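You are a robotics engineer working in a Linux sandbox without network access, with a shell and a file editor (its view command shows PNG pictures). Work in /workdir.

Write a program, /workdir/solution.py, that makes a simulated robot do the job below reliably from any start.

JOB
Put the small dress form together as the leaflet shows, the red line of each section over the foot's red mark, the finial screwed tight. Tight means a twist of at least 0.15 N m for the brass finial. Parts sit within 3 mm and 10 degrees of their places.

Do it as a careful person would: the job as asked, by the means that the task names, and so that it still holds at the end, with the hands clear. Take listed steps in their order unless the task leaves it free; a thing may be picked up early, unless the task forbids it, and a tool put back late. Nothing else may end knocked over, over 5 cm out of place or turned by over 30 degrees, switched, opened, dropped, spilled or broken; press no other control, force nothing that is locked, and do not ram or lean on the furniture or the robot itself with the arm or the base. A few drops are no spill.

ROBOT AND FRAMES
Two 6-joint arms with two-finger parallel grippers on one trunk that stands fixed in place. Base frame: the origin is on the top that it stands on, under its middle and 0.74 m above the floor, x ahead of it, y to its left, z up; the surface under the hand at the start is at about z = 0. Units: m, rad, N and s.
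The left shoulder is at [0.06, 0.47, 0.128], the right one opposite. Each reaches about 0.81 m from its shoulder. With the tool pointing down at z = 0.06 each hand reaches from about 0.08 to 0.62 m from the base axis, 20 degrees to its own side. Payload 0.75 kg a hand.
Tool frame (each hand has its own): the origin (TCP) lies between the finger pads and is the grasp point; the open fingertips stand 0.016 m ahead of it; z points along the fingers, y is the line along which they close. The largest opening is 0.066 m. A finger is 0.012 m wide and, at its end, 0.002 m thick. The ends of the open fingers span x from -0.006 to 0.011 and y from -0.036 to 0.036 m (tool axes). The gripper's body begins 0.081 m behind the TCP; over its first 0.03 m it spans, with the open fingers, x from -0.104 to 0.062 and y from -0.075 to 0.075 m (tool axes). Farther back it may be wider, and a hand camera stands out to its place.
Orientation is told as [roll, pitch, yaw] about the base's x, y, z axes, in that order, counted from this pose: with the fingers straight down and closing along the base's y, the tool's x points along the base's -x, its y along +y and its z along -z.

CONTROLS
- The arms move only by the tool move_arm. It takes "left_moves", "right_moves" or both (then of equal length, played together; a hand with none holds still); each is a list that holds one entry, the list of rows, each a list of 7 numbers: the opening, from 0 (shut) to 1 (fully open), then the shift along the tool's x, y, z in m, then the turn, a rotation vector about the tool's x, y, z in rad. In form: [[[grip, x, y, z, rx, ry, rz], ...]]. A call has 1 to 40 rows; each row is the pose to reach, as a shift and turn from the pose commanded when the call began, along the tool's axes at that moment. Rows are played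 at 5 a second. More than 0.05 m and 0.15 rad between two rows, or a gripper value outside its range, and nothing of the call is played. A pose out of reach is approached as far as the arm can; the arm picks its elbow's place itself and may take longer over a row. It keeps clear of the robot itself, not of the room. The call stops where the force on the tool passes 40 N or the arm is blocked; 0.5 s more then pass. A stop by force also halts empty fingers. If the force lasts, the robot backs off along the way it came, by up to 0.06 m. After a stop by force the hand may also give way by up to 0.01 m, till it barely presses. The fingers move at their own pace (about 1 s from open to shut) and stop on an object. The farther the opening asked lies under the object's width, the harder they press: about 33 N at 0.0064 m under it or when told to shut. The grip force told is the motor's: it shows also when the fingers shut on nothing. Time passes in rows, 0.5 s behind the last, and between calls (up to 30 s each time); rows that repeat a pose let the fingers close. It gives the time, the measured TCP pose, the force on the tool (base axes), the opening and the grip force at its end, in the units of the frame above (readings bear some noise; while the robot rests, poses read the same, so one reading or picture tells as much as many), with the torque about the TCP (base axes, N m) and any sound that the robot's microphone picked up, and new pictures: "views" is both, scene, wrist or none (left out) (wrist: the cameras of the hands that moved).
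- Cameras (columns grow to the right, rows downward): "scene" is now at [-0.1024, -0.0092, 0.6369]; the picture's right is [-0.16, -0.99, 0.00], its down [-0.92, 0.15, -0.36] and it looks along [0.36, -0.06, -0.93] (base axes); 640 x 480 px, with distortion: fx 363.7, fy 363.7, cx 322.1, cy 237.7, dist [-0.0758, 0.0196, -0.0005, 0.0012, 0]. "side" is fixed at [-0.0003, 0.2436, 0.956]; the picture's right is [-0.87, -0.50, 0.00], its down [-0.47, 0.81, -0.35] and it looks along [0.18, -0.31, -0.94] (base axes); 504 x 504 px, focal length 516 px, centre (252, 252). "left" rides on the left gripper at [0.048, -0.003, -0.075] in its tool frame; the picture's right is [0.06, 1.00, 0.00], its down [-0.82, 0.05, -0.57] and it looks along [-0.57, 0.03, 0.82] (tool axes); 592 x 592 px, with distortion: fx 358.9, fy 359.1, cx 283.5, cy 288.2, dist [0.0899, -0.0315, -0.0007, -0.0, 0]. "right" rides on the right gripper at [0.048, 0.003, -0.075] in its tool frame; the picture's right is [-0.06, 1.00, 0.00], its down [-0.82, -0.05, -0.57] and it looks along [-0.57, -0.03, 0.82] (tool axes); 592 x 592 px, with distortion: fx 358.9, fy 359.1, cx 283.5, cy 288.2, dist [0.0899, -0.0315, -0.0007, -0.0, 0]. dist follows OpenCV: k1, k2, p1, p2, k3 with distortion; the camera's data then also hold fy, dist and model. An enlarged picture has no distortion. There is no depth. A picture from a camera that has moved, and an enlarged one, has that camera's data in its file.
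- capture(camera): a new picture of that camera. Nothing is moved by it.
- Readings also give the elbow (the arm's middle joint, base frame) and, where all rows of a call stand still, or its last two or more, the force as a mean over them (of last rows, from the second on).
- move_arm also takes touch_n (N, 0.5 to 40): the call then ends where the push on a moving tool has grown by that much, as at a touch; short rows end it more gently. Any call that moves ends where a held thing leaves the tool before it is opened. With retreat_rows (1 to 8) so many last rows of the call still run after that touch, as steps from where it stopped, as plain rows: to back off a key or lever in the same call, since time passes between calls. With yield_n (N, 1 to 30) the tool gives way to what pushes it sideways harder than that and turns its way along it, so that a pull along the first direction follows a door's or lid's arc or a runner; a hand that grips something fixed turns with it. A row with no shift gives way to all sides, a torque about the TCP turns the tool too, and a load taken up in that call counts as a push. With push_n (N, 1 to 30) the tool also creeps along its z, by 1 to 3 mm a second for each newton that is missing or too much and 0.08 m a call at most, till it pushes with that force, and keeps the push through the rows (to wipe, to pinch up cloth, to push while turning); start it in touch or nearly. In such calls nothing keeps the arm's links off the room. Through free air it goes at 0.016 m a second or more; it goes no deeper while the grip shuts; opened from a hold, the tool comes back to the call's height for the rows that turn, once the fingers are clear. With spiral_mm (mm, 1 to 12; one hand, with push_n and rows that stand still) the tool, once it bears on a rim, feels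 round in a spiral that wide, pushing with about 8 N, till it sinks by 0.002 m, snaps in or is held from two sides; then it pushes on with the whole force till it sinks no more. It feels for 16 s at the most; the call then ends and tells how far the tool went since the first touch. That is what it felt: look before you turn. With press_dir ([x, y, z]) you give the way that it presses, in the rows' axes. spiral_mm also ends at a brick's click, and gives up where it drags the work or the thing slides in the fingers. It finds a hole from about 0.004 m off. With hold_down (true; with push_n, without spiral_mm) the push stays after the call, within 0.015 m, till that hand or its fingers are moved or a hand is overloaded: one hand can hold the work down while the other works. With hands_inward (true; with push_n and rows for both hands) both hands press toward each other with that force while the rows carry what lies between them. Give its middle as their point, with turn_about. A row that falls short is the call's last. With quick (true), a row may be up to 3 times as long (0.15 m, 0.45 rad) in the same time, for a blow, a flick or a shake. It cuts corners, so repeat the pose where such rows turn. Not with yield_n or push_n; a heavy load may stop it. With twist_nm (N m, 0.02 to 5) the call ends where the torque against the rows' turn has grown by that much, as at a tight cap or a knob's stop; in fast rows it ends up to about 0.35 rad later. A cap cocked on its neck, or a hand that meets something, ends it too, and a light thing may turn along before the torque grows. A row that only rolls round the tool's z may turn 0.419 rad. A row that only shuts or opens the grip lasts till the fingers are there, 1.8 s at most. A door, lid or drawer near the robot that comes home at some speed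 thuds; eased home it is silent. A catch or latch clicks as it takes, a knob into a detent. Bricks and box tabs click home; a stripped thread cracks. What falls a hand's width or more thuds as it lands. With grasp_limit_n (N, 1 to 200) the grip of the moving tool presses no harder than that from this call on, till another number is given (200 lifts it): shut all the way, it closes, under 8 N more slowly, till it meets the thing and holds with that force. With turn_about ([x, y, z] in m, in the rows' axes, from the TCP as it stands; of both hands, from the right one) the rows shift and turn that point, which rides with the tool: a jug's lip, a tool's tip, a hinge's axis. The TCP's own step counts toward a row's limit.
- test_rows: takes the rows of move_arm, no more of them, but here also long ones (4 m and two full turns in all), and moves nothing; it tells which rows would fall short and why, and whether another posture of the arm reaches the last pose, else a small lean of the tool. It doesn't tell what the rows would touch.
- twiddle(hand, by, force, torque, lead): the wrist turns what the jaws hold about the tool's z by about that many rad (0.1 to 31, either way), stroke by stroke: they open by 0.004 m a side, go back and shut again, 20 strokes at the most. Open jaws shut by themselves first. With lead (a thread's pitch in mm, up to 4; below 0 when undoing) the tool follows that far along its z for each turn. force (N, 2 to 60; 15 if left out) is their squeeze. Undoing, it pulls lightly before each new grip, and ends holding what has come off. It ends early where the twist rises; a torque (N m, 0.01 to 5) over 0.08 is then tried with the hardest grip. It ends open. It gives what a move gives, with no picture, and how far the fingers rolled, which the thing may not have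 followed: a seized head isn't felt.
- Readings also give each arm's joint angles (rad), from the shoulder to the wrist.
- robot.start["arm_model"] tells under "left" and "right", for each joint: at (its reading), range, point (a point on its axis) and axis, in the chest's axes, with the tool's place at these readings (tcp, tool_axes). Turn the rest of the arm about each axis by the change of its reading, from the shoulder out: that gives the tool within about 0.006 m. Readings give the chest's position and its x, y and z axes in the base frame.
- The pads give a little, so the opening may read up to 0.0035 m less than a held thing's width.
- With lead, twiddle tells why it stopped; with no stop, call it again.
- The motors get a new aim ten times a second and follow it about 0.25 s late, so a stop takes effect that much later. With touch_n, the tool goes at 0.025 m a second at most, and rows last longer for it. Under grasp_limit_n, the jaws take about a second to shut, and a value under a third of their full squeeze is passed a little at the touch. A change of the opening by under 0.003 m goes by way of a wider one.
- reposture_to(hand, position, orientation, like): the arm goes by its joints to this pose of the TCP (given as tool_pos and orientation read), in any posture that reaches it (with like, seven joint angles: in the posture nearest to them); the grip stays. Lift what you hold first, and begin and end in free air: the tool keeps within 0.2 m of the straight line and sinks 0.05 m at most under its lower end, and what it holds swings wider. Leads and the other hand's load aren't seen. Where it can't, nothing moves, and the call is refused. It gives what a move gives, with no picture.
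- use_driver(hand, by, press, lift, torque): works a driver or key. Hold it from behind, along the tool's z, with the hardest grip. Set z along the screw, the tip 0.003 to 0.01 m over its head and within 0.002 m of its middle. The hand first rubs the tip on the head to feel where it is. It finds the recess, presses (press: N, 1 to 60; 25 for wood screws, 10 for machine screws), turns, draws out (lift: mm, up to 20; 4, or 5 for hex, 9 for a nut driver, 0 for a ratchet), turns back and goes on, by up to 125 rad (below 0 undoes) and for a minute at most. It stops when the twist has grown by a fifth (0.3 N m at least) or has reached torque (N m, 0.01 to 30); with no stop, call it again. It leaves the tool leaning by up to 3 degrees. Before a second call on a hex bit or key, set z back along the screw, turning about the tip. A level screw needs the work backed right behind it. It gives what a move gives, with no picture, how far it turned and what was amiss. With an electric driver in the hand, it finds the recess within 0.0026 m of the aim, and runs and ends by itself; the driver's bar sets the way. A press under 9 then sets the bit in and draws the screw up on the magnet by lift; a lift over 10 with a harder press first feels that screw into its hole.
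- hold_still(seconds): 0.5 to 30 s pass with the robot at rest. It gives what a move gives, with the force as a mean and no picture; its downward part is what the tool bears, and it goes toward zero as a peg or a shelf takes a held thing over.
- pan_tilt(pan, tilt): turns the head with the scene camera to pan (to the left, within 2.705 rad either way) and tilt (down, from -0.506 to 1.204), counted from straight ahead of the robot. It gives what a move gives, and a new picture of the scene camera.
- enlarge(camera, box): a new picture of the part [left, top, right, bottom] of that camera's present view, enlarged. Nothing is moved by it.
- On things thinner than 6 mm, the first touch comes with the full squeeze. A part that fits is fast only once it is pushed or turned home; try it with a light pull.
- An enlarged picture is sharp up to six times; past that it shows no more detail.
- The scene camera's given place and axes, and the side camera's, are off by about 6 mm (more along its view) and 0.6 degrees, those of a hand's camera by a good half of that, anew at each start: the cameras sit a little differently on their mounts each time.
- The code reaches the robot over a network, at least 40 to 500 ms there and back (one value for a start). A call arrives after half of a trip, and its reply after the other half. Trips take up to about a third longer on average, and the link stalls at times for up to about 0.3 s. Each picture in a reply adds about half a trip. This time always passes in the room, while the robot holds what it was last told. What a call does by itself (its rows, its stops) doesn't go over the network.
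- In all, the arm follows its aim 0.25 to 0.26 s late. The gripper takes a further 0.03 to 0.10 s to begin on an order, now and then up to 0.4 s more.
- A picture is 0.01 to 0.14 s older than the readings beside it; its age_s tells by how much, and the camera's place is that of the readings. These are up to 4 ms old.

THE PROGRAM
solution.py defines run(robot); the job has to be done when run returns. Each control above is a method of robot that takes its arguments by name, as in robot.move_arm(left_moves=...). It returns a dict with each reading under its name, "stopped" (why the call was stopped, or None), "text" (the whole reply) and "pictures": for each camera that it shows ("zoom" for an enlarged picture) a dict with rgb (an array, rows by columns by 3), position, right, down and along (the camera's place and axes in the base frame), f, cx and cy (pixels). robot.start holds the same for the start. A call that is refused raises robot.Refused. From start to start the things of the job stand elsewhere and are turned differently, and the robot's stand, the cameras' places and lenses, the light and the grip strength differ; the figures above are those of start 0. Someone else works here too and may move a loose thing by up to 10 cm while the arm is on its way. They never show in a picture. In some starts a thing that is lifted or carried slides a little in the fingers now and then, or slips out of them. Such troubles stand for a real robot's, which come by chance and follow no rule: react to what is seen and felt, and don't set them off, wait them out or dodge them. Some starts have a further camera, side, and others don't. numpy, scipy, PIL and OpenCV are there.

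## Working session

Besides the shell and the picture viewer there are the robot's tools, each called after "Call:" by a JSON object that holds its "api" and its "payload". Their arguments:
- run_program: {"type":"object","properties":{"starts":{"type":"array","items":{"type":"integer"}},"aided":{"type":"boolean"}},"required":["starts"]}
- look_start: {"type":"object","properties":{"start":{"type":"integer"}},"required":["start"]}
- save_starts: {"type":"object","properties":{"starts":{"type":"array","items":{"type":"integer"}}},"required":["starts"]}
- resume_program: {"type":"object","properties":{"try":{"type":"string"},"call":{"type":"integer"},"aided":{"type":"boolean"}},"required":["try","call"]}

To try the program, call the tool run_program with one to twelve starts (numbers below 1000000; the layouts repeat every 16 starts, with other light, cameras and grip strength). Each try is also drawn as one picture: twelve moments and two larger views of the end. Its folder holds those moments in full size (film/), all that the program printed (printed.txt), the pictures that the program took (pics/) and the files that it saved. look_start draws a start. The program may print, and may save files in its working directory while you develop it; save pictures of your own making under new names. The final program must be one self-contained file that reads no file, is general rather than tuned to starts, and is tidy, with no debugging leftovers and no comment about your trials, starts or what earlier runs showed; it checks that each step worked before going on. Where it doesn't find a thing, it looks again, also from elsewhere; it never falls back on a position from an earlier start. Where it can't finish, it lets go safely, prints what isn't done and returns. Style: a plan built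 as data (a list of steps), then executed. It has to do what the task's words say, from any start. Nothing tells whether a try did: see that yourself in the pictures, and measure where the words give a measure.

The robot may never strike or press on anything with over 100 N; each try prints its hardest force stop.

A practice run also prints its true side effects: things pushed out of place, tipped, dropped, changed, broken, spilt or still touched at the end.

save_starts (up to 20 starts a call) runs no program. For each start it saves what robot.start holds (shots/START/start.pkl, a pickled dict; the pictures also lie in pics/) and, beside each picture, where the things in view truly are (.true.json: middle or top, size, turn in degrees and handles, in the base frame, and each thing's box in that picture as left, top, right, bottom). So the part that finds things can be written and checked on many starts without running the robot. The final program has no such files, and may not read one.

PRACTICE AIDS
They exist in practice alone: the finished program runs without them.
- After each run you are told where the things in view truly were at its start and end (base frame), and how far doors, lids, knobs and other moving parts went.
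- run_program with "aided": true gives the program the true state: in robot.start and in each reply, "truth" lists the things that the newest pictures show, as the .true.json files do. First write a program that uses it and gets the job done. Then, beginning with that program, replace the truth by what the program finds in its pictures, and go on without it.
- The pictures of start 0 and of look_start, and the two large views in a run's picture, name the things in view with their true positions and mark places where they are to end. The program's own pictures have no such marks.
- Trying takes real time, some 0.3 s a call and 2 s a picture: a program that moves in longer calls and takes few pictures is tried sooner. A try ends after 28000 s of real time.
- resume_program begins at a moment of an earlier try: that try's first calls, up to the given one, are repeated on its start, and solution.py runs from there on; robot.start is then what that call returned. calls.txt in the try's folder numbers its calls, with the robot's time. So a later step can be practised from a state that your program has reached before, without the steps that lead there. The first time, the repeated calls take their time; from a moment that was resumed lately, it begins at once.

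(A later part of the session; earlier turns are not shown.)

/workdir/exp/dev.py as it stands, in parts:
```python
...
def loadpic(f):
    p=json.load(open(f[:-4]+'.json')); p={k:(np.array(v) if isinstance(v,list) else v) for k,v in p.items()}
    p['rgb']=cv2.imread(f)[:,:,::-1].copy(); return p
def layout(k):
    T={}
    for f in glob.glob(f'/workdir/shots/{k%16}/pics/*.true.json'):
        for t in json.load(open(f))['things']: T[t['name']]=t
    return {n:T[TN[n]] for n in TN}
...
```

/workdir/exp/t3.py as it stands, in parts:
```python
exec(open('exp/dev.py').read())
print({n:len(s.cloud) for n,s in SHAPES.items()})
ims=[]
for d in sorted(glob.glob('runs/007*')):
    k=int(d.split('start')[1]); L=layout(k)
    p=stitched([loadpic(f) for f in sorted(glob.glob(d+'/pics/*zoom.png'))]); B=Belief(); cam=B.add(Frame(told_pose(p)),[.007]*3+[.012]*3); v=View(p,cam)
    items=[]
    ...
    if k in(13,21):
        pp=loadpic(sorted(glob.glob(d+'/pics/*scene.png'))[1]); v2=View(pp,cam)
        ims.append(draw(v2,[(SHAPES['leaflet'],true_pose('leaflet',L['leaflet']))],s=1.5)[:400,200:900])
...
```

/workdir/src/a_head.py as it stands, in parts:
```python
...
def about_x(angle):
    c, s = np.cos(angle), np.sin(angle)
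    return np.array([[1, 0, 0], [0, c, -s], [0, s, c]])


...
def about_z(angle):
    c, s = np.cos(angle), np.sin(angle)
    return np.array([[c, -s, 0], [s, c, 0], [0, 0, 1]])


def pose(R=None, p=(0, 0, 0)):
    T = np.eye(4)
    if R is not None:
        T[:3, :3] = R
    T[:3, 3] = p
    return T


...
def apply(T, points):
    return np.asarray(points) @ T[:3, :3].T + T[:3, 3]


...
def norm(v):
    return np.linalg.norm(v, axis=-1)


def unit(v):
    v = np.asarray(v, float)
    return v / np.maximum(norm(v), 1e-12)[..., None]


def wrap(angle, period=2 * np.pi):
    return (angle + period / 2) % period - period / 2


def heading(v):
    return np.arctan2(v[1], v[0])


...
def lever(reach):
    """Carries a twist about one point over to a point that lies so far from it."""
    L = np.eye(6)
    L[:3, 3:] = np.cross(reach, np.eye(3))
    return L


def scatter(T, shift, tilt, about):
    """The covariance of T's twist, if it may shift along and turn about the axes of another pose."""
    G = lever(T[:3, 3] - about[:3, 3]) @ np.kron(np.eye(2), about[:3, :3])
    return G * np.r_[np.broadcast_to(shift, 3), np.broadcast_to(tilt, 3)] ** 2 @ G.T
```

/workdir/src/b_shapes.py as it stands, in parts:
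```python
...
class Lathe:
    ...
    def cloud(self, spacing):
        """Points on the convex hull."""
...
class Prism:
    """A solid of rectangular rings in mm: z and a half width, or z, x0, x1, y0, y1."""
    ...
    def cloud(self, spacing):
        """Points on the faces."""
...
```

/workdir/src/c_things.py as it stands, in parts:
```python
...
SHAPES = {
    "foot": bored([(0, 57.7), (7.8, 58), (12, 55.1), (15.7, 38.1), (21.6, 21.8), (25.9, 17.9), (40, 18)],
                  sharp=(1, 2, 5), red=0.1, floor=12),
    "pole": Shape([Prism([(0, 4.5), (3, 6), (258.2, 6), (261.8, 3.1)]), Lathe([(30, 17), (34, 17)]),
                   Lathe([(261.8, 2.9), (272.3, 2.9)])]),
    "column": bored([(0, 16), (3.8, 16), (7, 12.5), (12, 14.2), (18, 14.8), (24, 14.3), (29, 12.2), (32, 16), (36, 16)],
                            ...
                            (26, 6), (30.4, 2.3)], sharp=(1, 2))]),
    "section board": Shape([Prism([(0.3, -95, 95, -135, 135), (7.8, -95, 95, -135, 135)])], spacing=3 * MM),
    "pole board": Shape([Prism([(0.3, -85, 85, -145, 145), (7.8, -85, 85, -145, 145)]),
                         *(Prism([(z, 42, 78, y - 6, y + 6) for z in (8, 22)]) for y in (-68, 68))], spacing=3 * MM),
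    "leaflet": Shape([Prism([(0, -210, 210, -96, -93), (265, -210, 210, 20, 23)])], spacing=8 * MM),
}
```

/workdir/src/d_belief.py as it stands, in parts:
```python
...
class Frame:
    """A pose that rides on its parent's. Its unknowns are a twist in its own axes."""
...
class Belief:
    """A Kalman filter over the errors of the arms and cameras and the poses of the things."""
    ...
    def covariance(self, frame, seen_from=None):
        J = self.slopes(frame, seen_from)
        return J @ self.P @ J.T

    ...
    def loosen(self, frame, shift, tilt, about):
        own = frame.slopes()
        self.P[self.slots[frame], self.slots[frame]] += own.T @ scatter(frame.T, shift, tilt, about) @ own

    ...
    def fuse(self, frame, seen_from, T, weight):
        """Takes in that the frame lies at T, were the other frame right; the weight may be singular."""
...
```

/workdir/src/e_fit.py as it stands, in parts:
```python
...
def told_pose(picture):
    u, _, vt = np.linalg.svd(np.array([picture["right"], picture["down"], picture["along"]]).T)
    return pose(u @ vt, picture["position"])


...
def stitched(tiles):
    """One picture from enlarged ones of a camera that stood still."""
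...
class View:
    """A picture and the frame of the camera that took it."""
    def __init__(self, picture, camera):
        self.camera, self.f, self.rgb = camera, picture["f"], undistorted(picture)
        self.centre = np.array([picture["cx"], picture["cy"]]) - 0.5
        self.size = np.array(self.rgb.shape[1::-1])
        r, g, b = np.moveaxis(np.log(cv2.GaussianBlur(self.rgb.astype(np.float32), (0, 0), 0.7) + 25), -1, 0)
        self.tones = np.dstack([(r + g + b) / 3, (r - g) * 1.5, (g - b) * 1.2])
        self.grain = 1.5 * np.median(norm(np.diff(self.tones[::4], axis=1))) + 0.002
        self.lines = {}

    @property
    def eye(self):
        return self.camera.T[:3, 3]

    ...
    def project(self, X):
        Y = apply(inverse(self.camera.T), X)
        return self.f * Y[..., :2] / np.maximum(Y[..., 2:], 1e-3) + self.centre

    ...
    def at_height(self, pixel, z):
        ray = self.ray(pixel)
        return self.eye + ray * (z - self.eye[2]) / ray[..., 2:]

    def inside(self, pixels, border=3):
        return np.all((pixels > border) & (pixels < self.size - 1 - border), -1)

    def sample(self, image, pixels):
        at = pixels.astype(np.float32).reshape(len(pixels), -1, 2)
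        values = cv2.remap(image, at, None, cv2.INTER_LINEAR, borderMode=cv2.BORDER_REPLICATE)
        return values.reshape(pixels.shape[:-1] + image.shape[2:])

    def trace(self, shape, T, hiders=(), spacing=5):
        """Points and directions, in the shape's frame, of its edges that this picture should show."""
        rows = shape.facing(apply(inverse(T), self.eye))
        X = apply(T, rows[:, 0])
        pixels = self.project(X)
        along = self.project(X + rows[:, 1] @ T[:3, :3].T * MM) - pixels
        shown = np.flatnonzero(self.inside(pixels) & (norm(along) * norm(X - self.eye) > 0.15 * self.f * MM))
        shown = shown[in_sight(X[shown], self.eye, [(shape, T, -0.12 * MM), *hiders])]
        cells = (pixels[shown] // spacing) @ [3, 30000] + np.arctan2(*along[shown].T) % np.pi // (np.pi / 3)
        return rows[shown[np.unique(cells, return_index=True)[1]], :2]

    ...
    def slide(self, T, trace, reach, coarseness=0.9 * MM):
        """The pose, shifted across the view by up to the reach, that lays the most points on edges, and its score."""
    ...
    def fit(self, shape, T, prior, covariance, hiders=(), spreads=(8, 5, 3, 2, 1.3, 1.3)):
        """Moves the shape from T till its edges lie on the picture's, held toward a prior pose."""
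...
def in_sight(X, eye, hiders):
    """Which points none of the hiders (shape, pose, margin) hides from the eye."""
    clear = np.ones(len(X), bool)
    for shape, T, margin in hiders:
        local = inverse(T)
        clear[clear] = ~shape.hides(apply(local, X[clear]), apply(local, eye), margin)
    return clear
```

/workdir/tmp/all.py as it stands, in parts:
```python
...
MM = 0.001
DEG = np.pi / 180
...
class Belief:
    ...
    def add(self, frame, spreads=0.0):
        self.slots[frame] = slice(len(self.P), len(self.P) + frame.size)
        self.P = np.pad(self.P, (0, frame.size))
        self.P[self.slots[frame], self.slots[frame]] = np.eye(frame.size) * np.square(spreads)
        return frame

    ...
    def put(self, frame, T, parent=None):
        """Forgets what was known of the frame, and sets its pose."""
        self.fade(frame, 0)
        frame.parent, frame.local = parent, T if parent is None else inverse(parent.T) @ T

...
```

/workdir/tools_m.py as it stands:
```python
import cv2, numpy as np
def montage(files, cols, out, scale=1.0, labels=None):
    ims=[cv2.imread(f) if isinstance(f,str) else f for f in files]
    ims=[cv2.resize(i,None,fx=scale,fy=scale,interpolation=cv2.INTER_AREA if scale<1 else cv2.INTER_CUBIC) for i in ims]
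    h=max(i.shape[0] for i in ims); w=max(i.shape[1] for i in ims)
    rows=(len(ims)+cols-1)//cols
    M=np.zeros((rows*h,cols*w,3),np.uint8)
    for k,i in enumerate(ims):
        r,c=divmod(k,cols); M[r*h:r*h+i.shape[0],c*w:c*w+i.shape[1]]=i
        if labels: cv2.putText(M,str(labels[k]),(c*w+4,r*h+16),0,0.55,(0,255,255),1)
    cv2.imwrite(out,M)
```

View /workdir/tmp/m0.png

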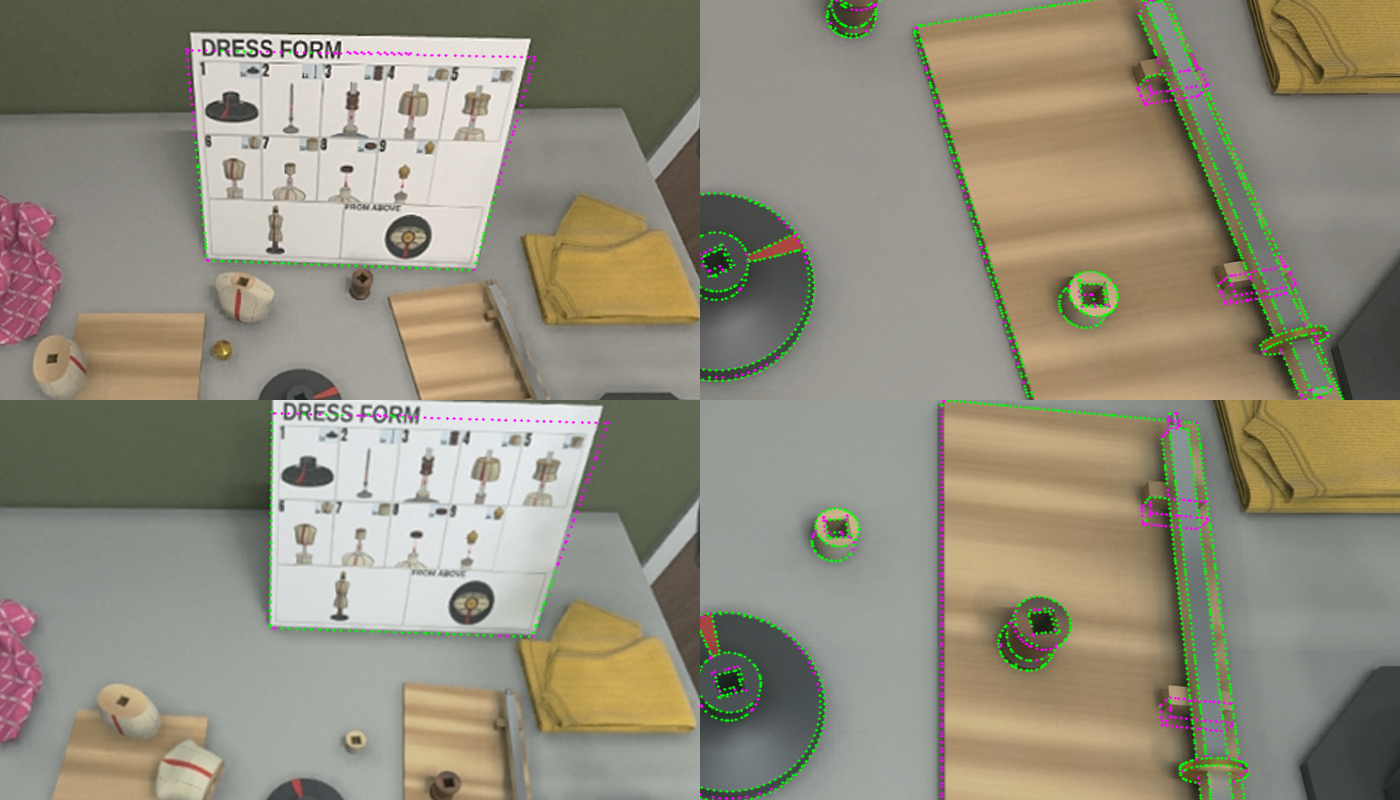

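```bash
cd /workdir && python - <<'E'
s=open('src/c_things.py').read()
s=s.replace("Prism([(z, 42, 78, y - 6, y + 6) for z in (8, 22)]) for y in (-68, 68)]","Prism([(z, 40, 80, y - 6, y + 6) for z in (8, 22)]) for y in (-58, 78)]")
s=s.replace("(265, -210, 210, 20, 23)])], spacing=8 * MM)","(265, -210, 210, 90, 93)])], spacing=8 * MM)")
s=s.replace(")])], spacing=3 * MM),",")])], spacing=4 * MM),").replace("78)], spacing=3 * MM)","78)], spacing=4 * MM)")
s+='''
# Brightness, redness and yellowness as logarithms relative to the table's: lowest and highest.
COLOURS = {
    "black": ((-2.0, -0.14, -0.13), (-0.35, 0.04, 0.05)),
    "wood": ((-0.4, 0.12, 0.18), (0.5, 0.25, 0.34)),
    "canvas": ((-0.55, -0.01, 0.065), (0.45, 0.09, 0.17)),
    "dark wood": ((-1.2, 0.14, 0.06), (-0.3, 0.45, 0.33)),
    "brass": ((-1.0, 0.05, 0.4), (0.4, 0.4, 1.5)),
    "red": ((-1.2, 0.5, -0.2), (0.3, 2.0, 0.3)),
    "paper": ((0.25, -0.06, -0.06), (1.0, 0.06, 0.06)),
    "steel": ((-0.7, -0.08, -0.1), (0.8, 0.05, 0.04)),
}


@dataclass
class Looks:
    """The colour that marks a thing and all that it shows, the tilts it can rest in and its turns to try (degrees)."""
    mark: str
    colours: tuple
    tilts: tuple
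    turns: range


SECTION = Looks("canvas", ("canvas", "wood", "red", "black"), (0, 90, -90, 180), range(0, 360, 20))
LOOKS = {
    "section board": Looks("wood", ("wood", "canvas"), (0,), range(0, 180, 3)),
    "pole board": Looks("wood", ("wood", "steel"), (0,), range(0, 360, 3)),
    "leaflet": Looks("paper", ("paper",), (0,), range(-150, -30, 3)),
    "foot": Looks("black", ("black", "red"), (0,), range(0, 360, 10)),
    "pole": Looks("brass", ("steel", "brass"), (90,), range(0, 360, 2)),
    "bust": SECTION, "hip": SECTION, "waist": SECTION,
    "column": Looks("dark wood", ("dark wood", "black"), (0, 90), range(0, 180, 18)),
    "plate": Looks("dark wood", ("dark wood", "black"), (0, 90), range(0, 180, 18)),
    "finial": Looks("brass", ("brass",), (0, 76, 139), range(0, 360, 24)),
    "neck": Looks("canvas", ("canvas", "wood", "black"), (0, 90), range(0, 180, 18)),
}
TABLE = np.array([[-0.07, -0.55], [0.66, 0.55]])


class Thing(Frame):
    def __init__(self, name):
        super().__init__(np.eye(4))
        self.name, self.shape, self.looks = name, SHAPES[name], LOOKS[name]
        self.found = self.front_known = False

    @property
    def middle(self):
        return apply(self.T, self.shape.middle)
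'''
open('src/c_things.py','w').write(s)
s=open('src/e_fit.py').read()
s=s.replace('''        self.lines = {}

''','''        self.lines, self.shades = {}, None

''',1)
s=s.replace('''    def trace(self, shape''','''    def colour(self, X, *names):
        """How far, from 0 to 1, the picture shows one of these colours at the points."""
        if self.shades is None:
            r, g, b = np.moveaxis(np.log(cv2.GaussianBlur(self.rgb.astype(np.float32), (0, 0), 1) + 8), -1, 0)
            shades = np.dstack([(r + g + b) / 3, r - g, g - b])
            some = shades[::6, ::6].reshape(-1, 3)
            grey = (norm(some[:, 1:] - [0, 0.05]) < 0.14) & (some[:, 0] > 4.3)
            self.shades = shades - (np.median(some[grey], 0) if grey.sum() > 100 else np.float32([4.8, 0, 0.05]))
        pixels = self.project(X)
        shades = self.sample(self.shades, pixels)
        within = [np.minimum(shades - COLOURS[name][0], COLOURS[name][1] - shades) / [0.15, 0.04, 0.04] for name in names]
        return np.clip(0.7 + np.min(within, -1), 0, 1).max(0) * self.inside(pixels, 0)

    def trace(self, shape''')
open('src/e_fit.py','w').write(s)
E
cat > src/f_find.py <<'E'


# ---------------------------------------------------------------- finding things

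HALF_TURN = pose(about_z(np.pi))


def red_vote(view, shape, T, hiders):
    """Millimetres of the red line that show where they should, less those that don't."""
    X = apply(T, shape.red[:, 0])
    facing = np.sum(shape.red[:, 2] @ T[:3, :3].T * unit(view.eye - X), 1) > 0.25
    X = X[facing & view.inside(view.project(X))]
    X = X[in_sight(X, view.eye, [(shape, T, -0.3 * MM), *hiders])]
    if not len(X):
        return 0.0
    return np.sum(2 * view.colour(X[:, None] + np.outer([-3, -1.5, 0, 1.5, 3], T[:3, 0]) * MM, "red").max(1) - 1)


def mark_of(thing):
    """The middle and the radius of the patch that shows the thing's marking colour."""
    box = thing.shape.solids[1].box if thing.name == "pole" else thing.shape.box
    return box.mean(0), np.sort(box[1] - box[0])[1] / 2


def seeds(view, thing, hiders, count):
    """Places on the table where the thing's colour gathers at about its size."""
    middle, radius = mark_of(thing)
    step = max(2 * MM, radius / 20)
    grid = np.stack(np.meshgrid(*(np.arange(a, b, step) for a, b in TABLE.T), [0.0]), -1)[:, :, 0]
    grid[..., 2] = 4 * MM + (radius if thing.name == "pole" else middle[2])

    def blur(values, size):
        return cv2.GaussianBlur(values.astype(np.float32), (0, 0), size / step)

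    marked = view.colour(grid, thing.looks.mark)
    if thing.looks.mark == "canvas":
        holes = blur(view.colour(grid, "black", "dark wood"), 4 * MM) * blur(view.colour(grid, "wood"), 8 * MM)
        marked = marked + 6 * np.maximum(holes - 0.1, 0)
    gathered = blur(marked, 0.55 * radius) - blur(marked, 1.3 * radius)
    near = np.ones([int(radius / step) | 1] * 2, np.uint8)
    peaks = (gathered == cv2.dilate(gathered, near)) & (gathered > 0.04)
    places = grid[peaks][np.argsort(-gathered[peaks])]
    return places[in_sight(places - [0, 0, 1] * (places - 9 * MM), view.eye, hiders)
                  | in_sight(places, view.eye, hiders) if radius > 0.05 else in_sight(places, view.eye, hiders)][:count]


def resting(thing, R, view, place):
    """The thing's pose with this orientation, at rest and with its mark on the line of sight to the place."""
    middle = R @ mark_of(thing)[0]
    height = middle[2] - (thing.shape.cloud @ R[2]).min() + (0 if thing.name in FLAT else 5 * MM)
    return pose(R, view.at_height(view.project(place), height) - middle)


FLAT = ("foot", "section board", "pole board", "leaflet")


def rest_spreads(thing, T):
    """How far a thing that was just found may be from where it seems, as the arguments of scatter."""
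    middle = pose(None, apply(T, thing.shape.middle))
    if thing.name in FLAT:
        return np.array([20, 20, 0.3]) * MM, np.array([0.1, 0.1, 20]) * DEG, middle
    return np.array([20, 20, 5]) * MM, np.array([4 if thing.name == "pole" else 10] * 2 + [30]) * DEG, middle


def likeness(view, thing, sighting, hiders):
    """How well edges, colours and the red line agree with the thing in that pose."""
    shape, T = thing.shape, sighting.T
    X = apply(T, shape.middle + 0.85 * (shape.cloud[::len(shape.cloud) // 300 + 1] - shape.middle))
    X = X[in_sight(X, view.eye, hiders) & view.inside(view.project(X))]
    if len(X) < 60 or sighting.count < 20:
        return 0.0
    colours = view.colour(X, *thing.looks.colours).mean()
    return sighting.share * min(1, colours / 0.7) + 0.06 * np.tanh(red_vote(view, shape, T, hiders) / 15)


def candidates(view, thing, hiders, slack, count=5):
    """Likeness and pose of the thing at each likely place, the best first. Slack is the camera's own covariance."""
    shape, radius = thing.shape, mark_of(thing)[1]
    results = []
    for place in seeds(view, thing, hiders, count):
        for tilt in thing.looks.tilts:
            tried = []
            for yaw in thing.looks.turns:
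                T = resting(thing, about_z(yaw * DEG) @ about_x(tilt * DEG), view, place)
                trace = view.trace(shape, T, spacing=4)
                if len(trace) > 20:
                    tried.append(view.slide(T, trace, 8 * MM + 0.5 * radius, 2 * MM))
            for T, score in sorted(tried, key=lambda t: -t[1])[:3]:
                if score > 0.2:
                    sighting = view.fit(shape, T, T, scatter(T, *rest_spreads(thing, T)) + slack(T), hiders,
                                        (5, 3, 2, 2, 1.3, 1.3))
                    results.append((likeness(view, thing, sighting, hiders) - 0.04 * (tilt != 0), sighting.T))
    return sorted(results, key=lambda r: -r[0])
E
cat > exp/t4.py <<'E'
exec(open('exp/dev.py').read())
for d in sorted(glob.glob('runs/007*'))[int(sys.argv[1]):int(sys.argv[2])]:
    k=int(d.split('start')[1]); L=layout(k)
    p=stitched([loadpic(f) for f in sorted(glob.glob(d+'/pics/*zoom.png'))]); B=Belief(); cam=B.add(Frame(told_pose(p)),[.007]*3+[.012]*3); v=View(p,cam)
    v2=View(loadpic(sorted(glob.glob(d+'/pics/*scene.png'))[1]),cam)
    hid=[]; print(k)
    for n in LOOKS:
        t=B.add(Thing(n)); t0=time.time(); vv=v2 if n=='leaflet' else v
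        def slack(T): G=lever(T[:3,3]-cam.T[:3,3]); return G@B.covariance(cam)@G.T
        c=candidates(vv,t,hid,slack); out=[]; seen=[]
        for sc,T in c:
            m=apply(T,t.shape.middle); e=norm((m-L[n]['centre'])[:2])*1000
            key=(round(e/12),round(np.degrees(np.arccos(T[2,2]))/40),round(heading(T[:3,0])/1.57) if n in('hip','waist','bust','pole board') else 0)
            if key in seen: continue
            seen.append(key); out.append('%.2f e%d t%d y%d'%(sc,e,np.degrees(np.arccos(T[2,2])),wrap(np.degrees(heading(T[:3,0]))-L[n]['yaw'],360)))
        print('  %-13s %.1fs'%(n,time.time()-t0),' | '.join(out[:4]),L[n]['tilt'] or '')
        if c:
            T=c[0][1]; B.put(t,T); B.loosen(t,*rest_spreads(t,T)); s=vv.fit(t.shape,T,T,B.covariance(t,cam),hid,(2,1.3)); B.fuse(t,cam,s.T,s.weight)
            if 'board' not in n: hid.append((t.shape,t.T,.001))
E
python exp/t4.py 0 3 > tmp/o1.txt & python exp/t4.py 3 6 > tmp/o2.txt; wait; cat tmp/o1.txt tmp/o2.txt
```

```text
Traceback (most recent call last):
  File "/workdir/exp/t4.py", line 1, in <module>
    exec(open('exp/dev.py').read())
    ~~~~^^^^^^^^^^^^^^^^^^^^^^^^^^^
  File "<string>", line 2, in <module>
  File "/workdir/tmp/all.py", line 340, in <module>
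    J[:, self.slots[link]] += sign * lever(origin - link.T[:3, 3]) @ link.slopes()
    ^
NameError: name 'Frame' is not defined
Traceback (most recent call last):
  File "/workdir/exp/t4.py", line 1, in <module>
    exec(open('exp/dev.py').read())
    ~~~~^^^^^^^^^^^^^^^^^^^^^^^^^^^
  File "<string>", line 2, in <module>
  File "/workdir/tmp/all.py", line 340, in <module>
    J[:, self.slots[link]] += sign * lever(origin - link.T[:3, 3]) @ link.slopes()
    ^
NameError: name 'Frame' is not defined
```

```bash
cd /workdir && git mv -k src/d_belief.py src/bb_belief.py 2>/dev/null; [ -f src/d_belief.py ] && mv src/d_belief.py src/bb_belief.py; export LC_ALL=C; ls src; export OMP_NUM_THREADS=1; python exp/t4.py 0 3 > tmp/o1.txt & python exp/t4.py 3 6 > tmp/o2.txt; wait; cat tmp/o1.txt tmp/o2.txt
```

```text
a_head.py
b_shapes.py
bb_belief.py
c_things.py
e_fit.py
f_find.py
13
  section board 0.7s 0.65 e13 t0 y179 | 0.61 e513 t2 y-170 | 0.55 e507 t0 y-170 | 0.31 e53 t0 y89 
  pole board    0.8s 0.41 e59 t0 y0 | 0.40 e59 t0 y179 | 0.28 e463 t0 y169 | 0.26 e470 t0 y-10 
  leaflet       0.3s 0.57 e162 t0 y1 | 0.48 e56 t0 y1 | 0.46 e53 t0 y1 
  foot          0.9s 0.88 e12 t0 y0 
  pole          2.8s 0.66 e266 t88 y-100 | 0.65 e253 t88 y-100 | 0.58 e604 t89 y-100 | 0.57 e612 t89 y-100 90
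  bust          2.1s 0.91 e11 t0 y0 | 0.82 e15 t2 y-178 | 0.52 e252 t175 y118 | 0.45 e249 t178 y-67 
  hip           1.9s 0.36 e554 t0 y108 | 0.33 e25 t174 y-150 | 0.29 e24 t177 y30 | 0.27 e549 t177 y147 
  waist         1.3s 0.32 e351 t6 y0 | 0.27 e187 t91 y136 | 0.23 e186 t85 y-47 | 0.16 e440 t85 y-167 13
  column        0.9s 0.87 e12 t0 y88 | 0.42 e519 t1 y52 | 0.29 e12 t94 y33 | 0.16 e519 t87 y40 
  plate         0.9s 0.88 e12 t0 y-90 | 0.29 e16 t97 y60 | 0.28 e16 t101 y61 | 0.22 e697 t93 y-81 
  finial        1.6s 0.73 e11 t0 y-79 | 0.51 e10 t128 y-84 | 0.51 e9 t63 y88 | 0.49 e11 t141 y-50 
  neck          0.5s 0.33 e510 t98 y143 | 0.23 e556 t10 y-171 | 0.23 e370 t82 y139 | 0.19 e564 t91 y-112 
21
  section board 0.6s 0.60 e6 t0 y-179 | 0.40 e467 t0 y178 | 0.38 e51 t0 y-175 | 0.21 e477 t0 y-176 
  pole board    1.4s 0.53 e10 t0 y0 | 0.36 e13 t0 y-179 | 0.35 e78 t0 y-179 | 0.34 e79 t0 y0 
  leaflet       0.2s 0.68 e23 t0 y0 | 0.29 e107 t0 y-2 
  foot          1.0s 0.87 e4 t0 y0 
  pole          3.2s 0.68 e289 t89 y-84 | 0.57 e617 t89 y-83 | 0.48 e553 t89 y96 | 0.48 e249 t89 y96 90
  bust          2.2s 0.96 e4 t88 y0 | 0.85 e5 t88 y-179 | 0.38 e312 t82 y20 | 0.36 e186 t105 y-70 89
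  hip           1.1s 0.37 e240 t99 y15 | 0.29 e227 t2 y170 | 0.21 e237 t173 y-151 | 0.19 e229 t6 y12 
  waist         1.4s 0.26 e215 t86 y168 | 0.25 e216 t91 y-19 | 0.21 e404 t83 y-53 | 0.17 e430 t5 y-41 
  column        0.9s 0.81 e3 t0 y-179 | 0.41 e580 t1 y71 | 0.27 e3 t81 y174 | 0.24 e584 t83 y174 
  plate         0.6s 0.84 e4 t1 y0 | 0.47 e2 t100 y82 | 0.40 e2 t99 y83 | 0.30 e646 t80 y-77 
  finial        1.3s 0.75 e5 t2 y91 | 0.62 e6 t139 y28 | 0.49 e4 t58 y-94 | 0.47 e4 t69 y-86 
  neck          0.6s 0.37 e339 t5 y-26 | 0.28 e338 t88 y-11 | 0.28 e346 t87 y-67 | 0.01 e201 t83 y-66 
41
  section board 0.7s 0.70 e17 t0 y-179 | 0.55 e472 t0 y-178 | 0.53 e428 t0 y-178 | 0.30 e23 t0 y-176 
  pole board    0.9s 0.75 e15 t0 y0 | 0.72 e15 t0 y179 | 0.33 e456 t0 y178 | 0.21 e460 t0 y1 
  leaflet       0.3s 0.56 e145 t0 y0 | 0.48 e64 t0 y0 
  foot          1.0s 0.80 e12 t0 y0 
  pole          2.8s 0.68 e455 t90 y91 | 0.65 e202 t89 y-88 | 0.58 e194 t90 y91 | 0.54 e544 t90 y-88 90
  bust          1.3s 0.82 e524 t18 y84 | 0.80 e518 t11 y-131 | 0.52 e169 t173 y-23 | 0.45 e521 t94 y-99 
  hip           1.0s 0.20 e10 t12 y-179 
  waist         0.9s 0.27 e154 t98 y158 11
  column        0.6s 0.78 e11 t0 y-1 | 0.27 e176 t2 y-5 | 0.23 e6 t93 y-10 
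  plate         0.5s 0.85 e10 t1 y-90 | 0.45 e2 t98 y-69 | 0.44 e1 t100 y-62 | 0.01 e469 t78 y179 
  finial        1.2s 0.84 e12 t138 y67 | 0.57 e10 t72 y105 | 0.55 e10 t14 y-51 | 0.27 e485 t50 y-125 139
  neck          0.4s 0.31 e576 t80 y-56 | 0.21 e615 t87 y-121 | -0.04 e599 t89 y-71 
59
  section board 1.1s 0.71 e6 t0 y-179 | 0.44 e36 t0 y-179 | 0.43 e68 t0 y-179 | 0.41 e472 t0 y-177 
  pole board    2.0s 0.61 e6 t0 y0 | 0.61 e6 t0 y-179 | 0.57 e4 t0 y0 | 0.30 e476 t0 y90 
  leaflet       0.5s 0.47 e77 t0 y0 | 0.47 e83 t0 y0 | 0.30 e162 t0 y5 | 0.04 e469 t0 y5 
  foot          0.9s 0.85 e4 t0 y0 | 0.10 e186 t0 y5 | 0.10 e184 t0 y2 | 0.09 e199 t0 y-152 
  pole          2.6s 0.66 e547 t89 y90 | 0.63 e259 t90 y-89 | 0.56 e216 t90 y90 | 0.45 e645 t89 y-89 90
  bust          2.4s 0.91 e5 t0 y0 | 0.60 e231 t176 y-65 | 0.57 e236 t174 y112 | 0.54 e230 t90 y-157 
  hip           1.4s 0.29 e266 t174 y-28 | 0.21 e265 t170 y164 | 0.20 e263 t90 y-16 | 0.14 e350 t169 y-90 
  waist         2.1s 0.67 e317 t174 y-142 | 0.66 e313 t2 y32 | 0.62 e316 t173 y38 | 0.56 e307 t7 y-140 
  column        1.0s 0.63 e11 t6 y-87 | 0.39 e490 t1 y36 | 0.22 e15 t76 y-41 | 0.18 e497 t84 y-72 21
  plate         0.7s 0.84 e6 t0 y0 | 0.50 e6 t105 y-38 | 0.39 e4 t88 y-24 | 0.19 e558 t86 y-150 
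  finial        1.7s 0.82 e5 t1 y4 | 0.66 e5 t46 y-103 | 0.63 e5 t133 y75 | 0.49 e6 t127 y42 
  neck          0.5s 0.41 e483 t80 y-55 | 0.41 e555 t78 y-56 | 0.28 e479 t104 y-143 | 0.17 e136 t13 y-47 
78
  section board 0.7s 0.63 e17 t0 y179 | 0.45 e458 t0 y179 | 0.35 e42 t1 y-179 | 0.30 e78 t0 y91 
  pole board    1.9s 0.47 e21 t0 y0 | 0.45 e21 t0 y179 | 0.32 e443 t0 y91 | 0.31 e49 t0 y0 
  leaflet       0.4s 0.40 e57 t0 y-1 | 0.07 e458 t0 y3 
  foot          0.9s 0.85 e15 t0 y0 | 0.06 e295 t0 y158 | 0.03 e282 t0 y21 
  pole          3.0s 0.66 e515 t89 y92 | 0.61 e216 t89 y-88 | 0.57 e189 t90 y91 | 0.57 e600 t89 y-88 90
  bust          1.5s 0.96 e14 t0 y0 | 0.67 e16 t3 y-178 | 0.49 e520 t2 y74 | 0.43 e511 t99 y69 
  hip           1.3s 0.50 e233 t12 y156 | 0.49 e234 t11 y176 | 0.39 e230 t10 y-4 | 0.27 e12 t176 y179 
  waist         1.1s 0.20 e413 t83 y141 | 0.12 e407 t169 y51 | 0.07 e412 t96 y-29 
  column        0.7s 0.85 e13 t0 y179 | 0.31 e516 t1 y127 | 0.22 e15 t83 y110 | 0.14 e517 t87 y126 
  plate         0.5s 0.77 e16 t17 y-179 | 0.45 e12 t83 y-159 | 0.20 e634 t84 y-155 | -0.04 e315 t85 y-128 18
  finial        1.2s 0.89 e13 t3 y25 | 0.66 e13 t129 y-138 | 0.53 e14 t69 y167 | 0.46 e13 t50 y59 
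  neck          0.4s 0.38 e496 t74 y163 | 0.25 e496 t12 y-179 | 0.22 e498 t117 y-166 | -0.04 e510 t90 y144 
83
  section board 0.6s 0.74 e11 t0 y-179 | 0.45 e501 t0 y169 | 0.42 e42 t0 y-179 | 0.33 e447 t0 y-100 
  pole board    0.8s 0.51 e10 t0 y0 | 0.48 e12 t0 y-179 
  leaflet       0.2s 0.50 e75 t0 y0 
  foot          0.8s 0.85 e7 t0 y0 
  pole          3.2s 0.66 e546 t89 y96 | 0.63 e273 t89 y-83 | 0.63 e596 t89 y96 | 0.49 e673 t89 y96 90
  bust          1.5s 0.91 e8 t0 y0 | 0.55 e102 t174 y-155 | 0.32 e99 t175 y18 | 0.23 e206 t101 y154 
  hip           1.2s 0.87 e8 t6 y1 | 0.69 e8 t7 y-177 | 0.23 e14 t102 y55 7
  waist         1.1s 0.00 e315 t92 y106 
  column        0.6s 0.57 e6 t1 y91 | 0.50 e467 t9 y31 | 0.16 e8 t91 y128 
  plate         0.4s 0.86 e7 t0 y0 | 0.45 e5 t77 y-88 | 0.43 e5 t100 y89 | 0.28 e591 t75 y-64 
  finial        0.9s 0.77 e8 t0 y178 | 0.67 e8 t140 y-33 | 0.64 e8 t136 y-86 | 0.50 e10 t69 y102 
  neck          0.3s 0.68 e265 t88 y-99 | 0.37 e468 t77 y-37 
```

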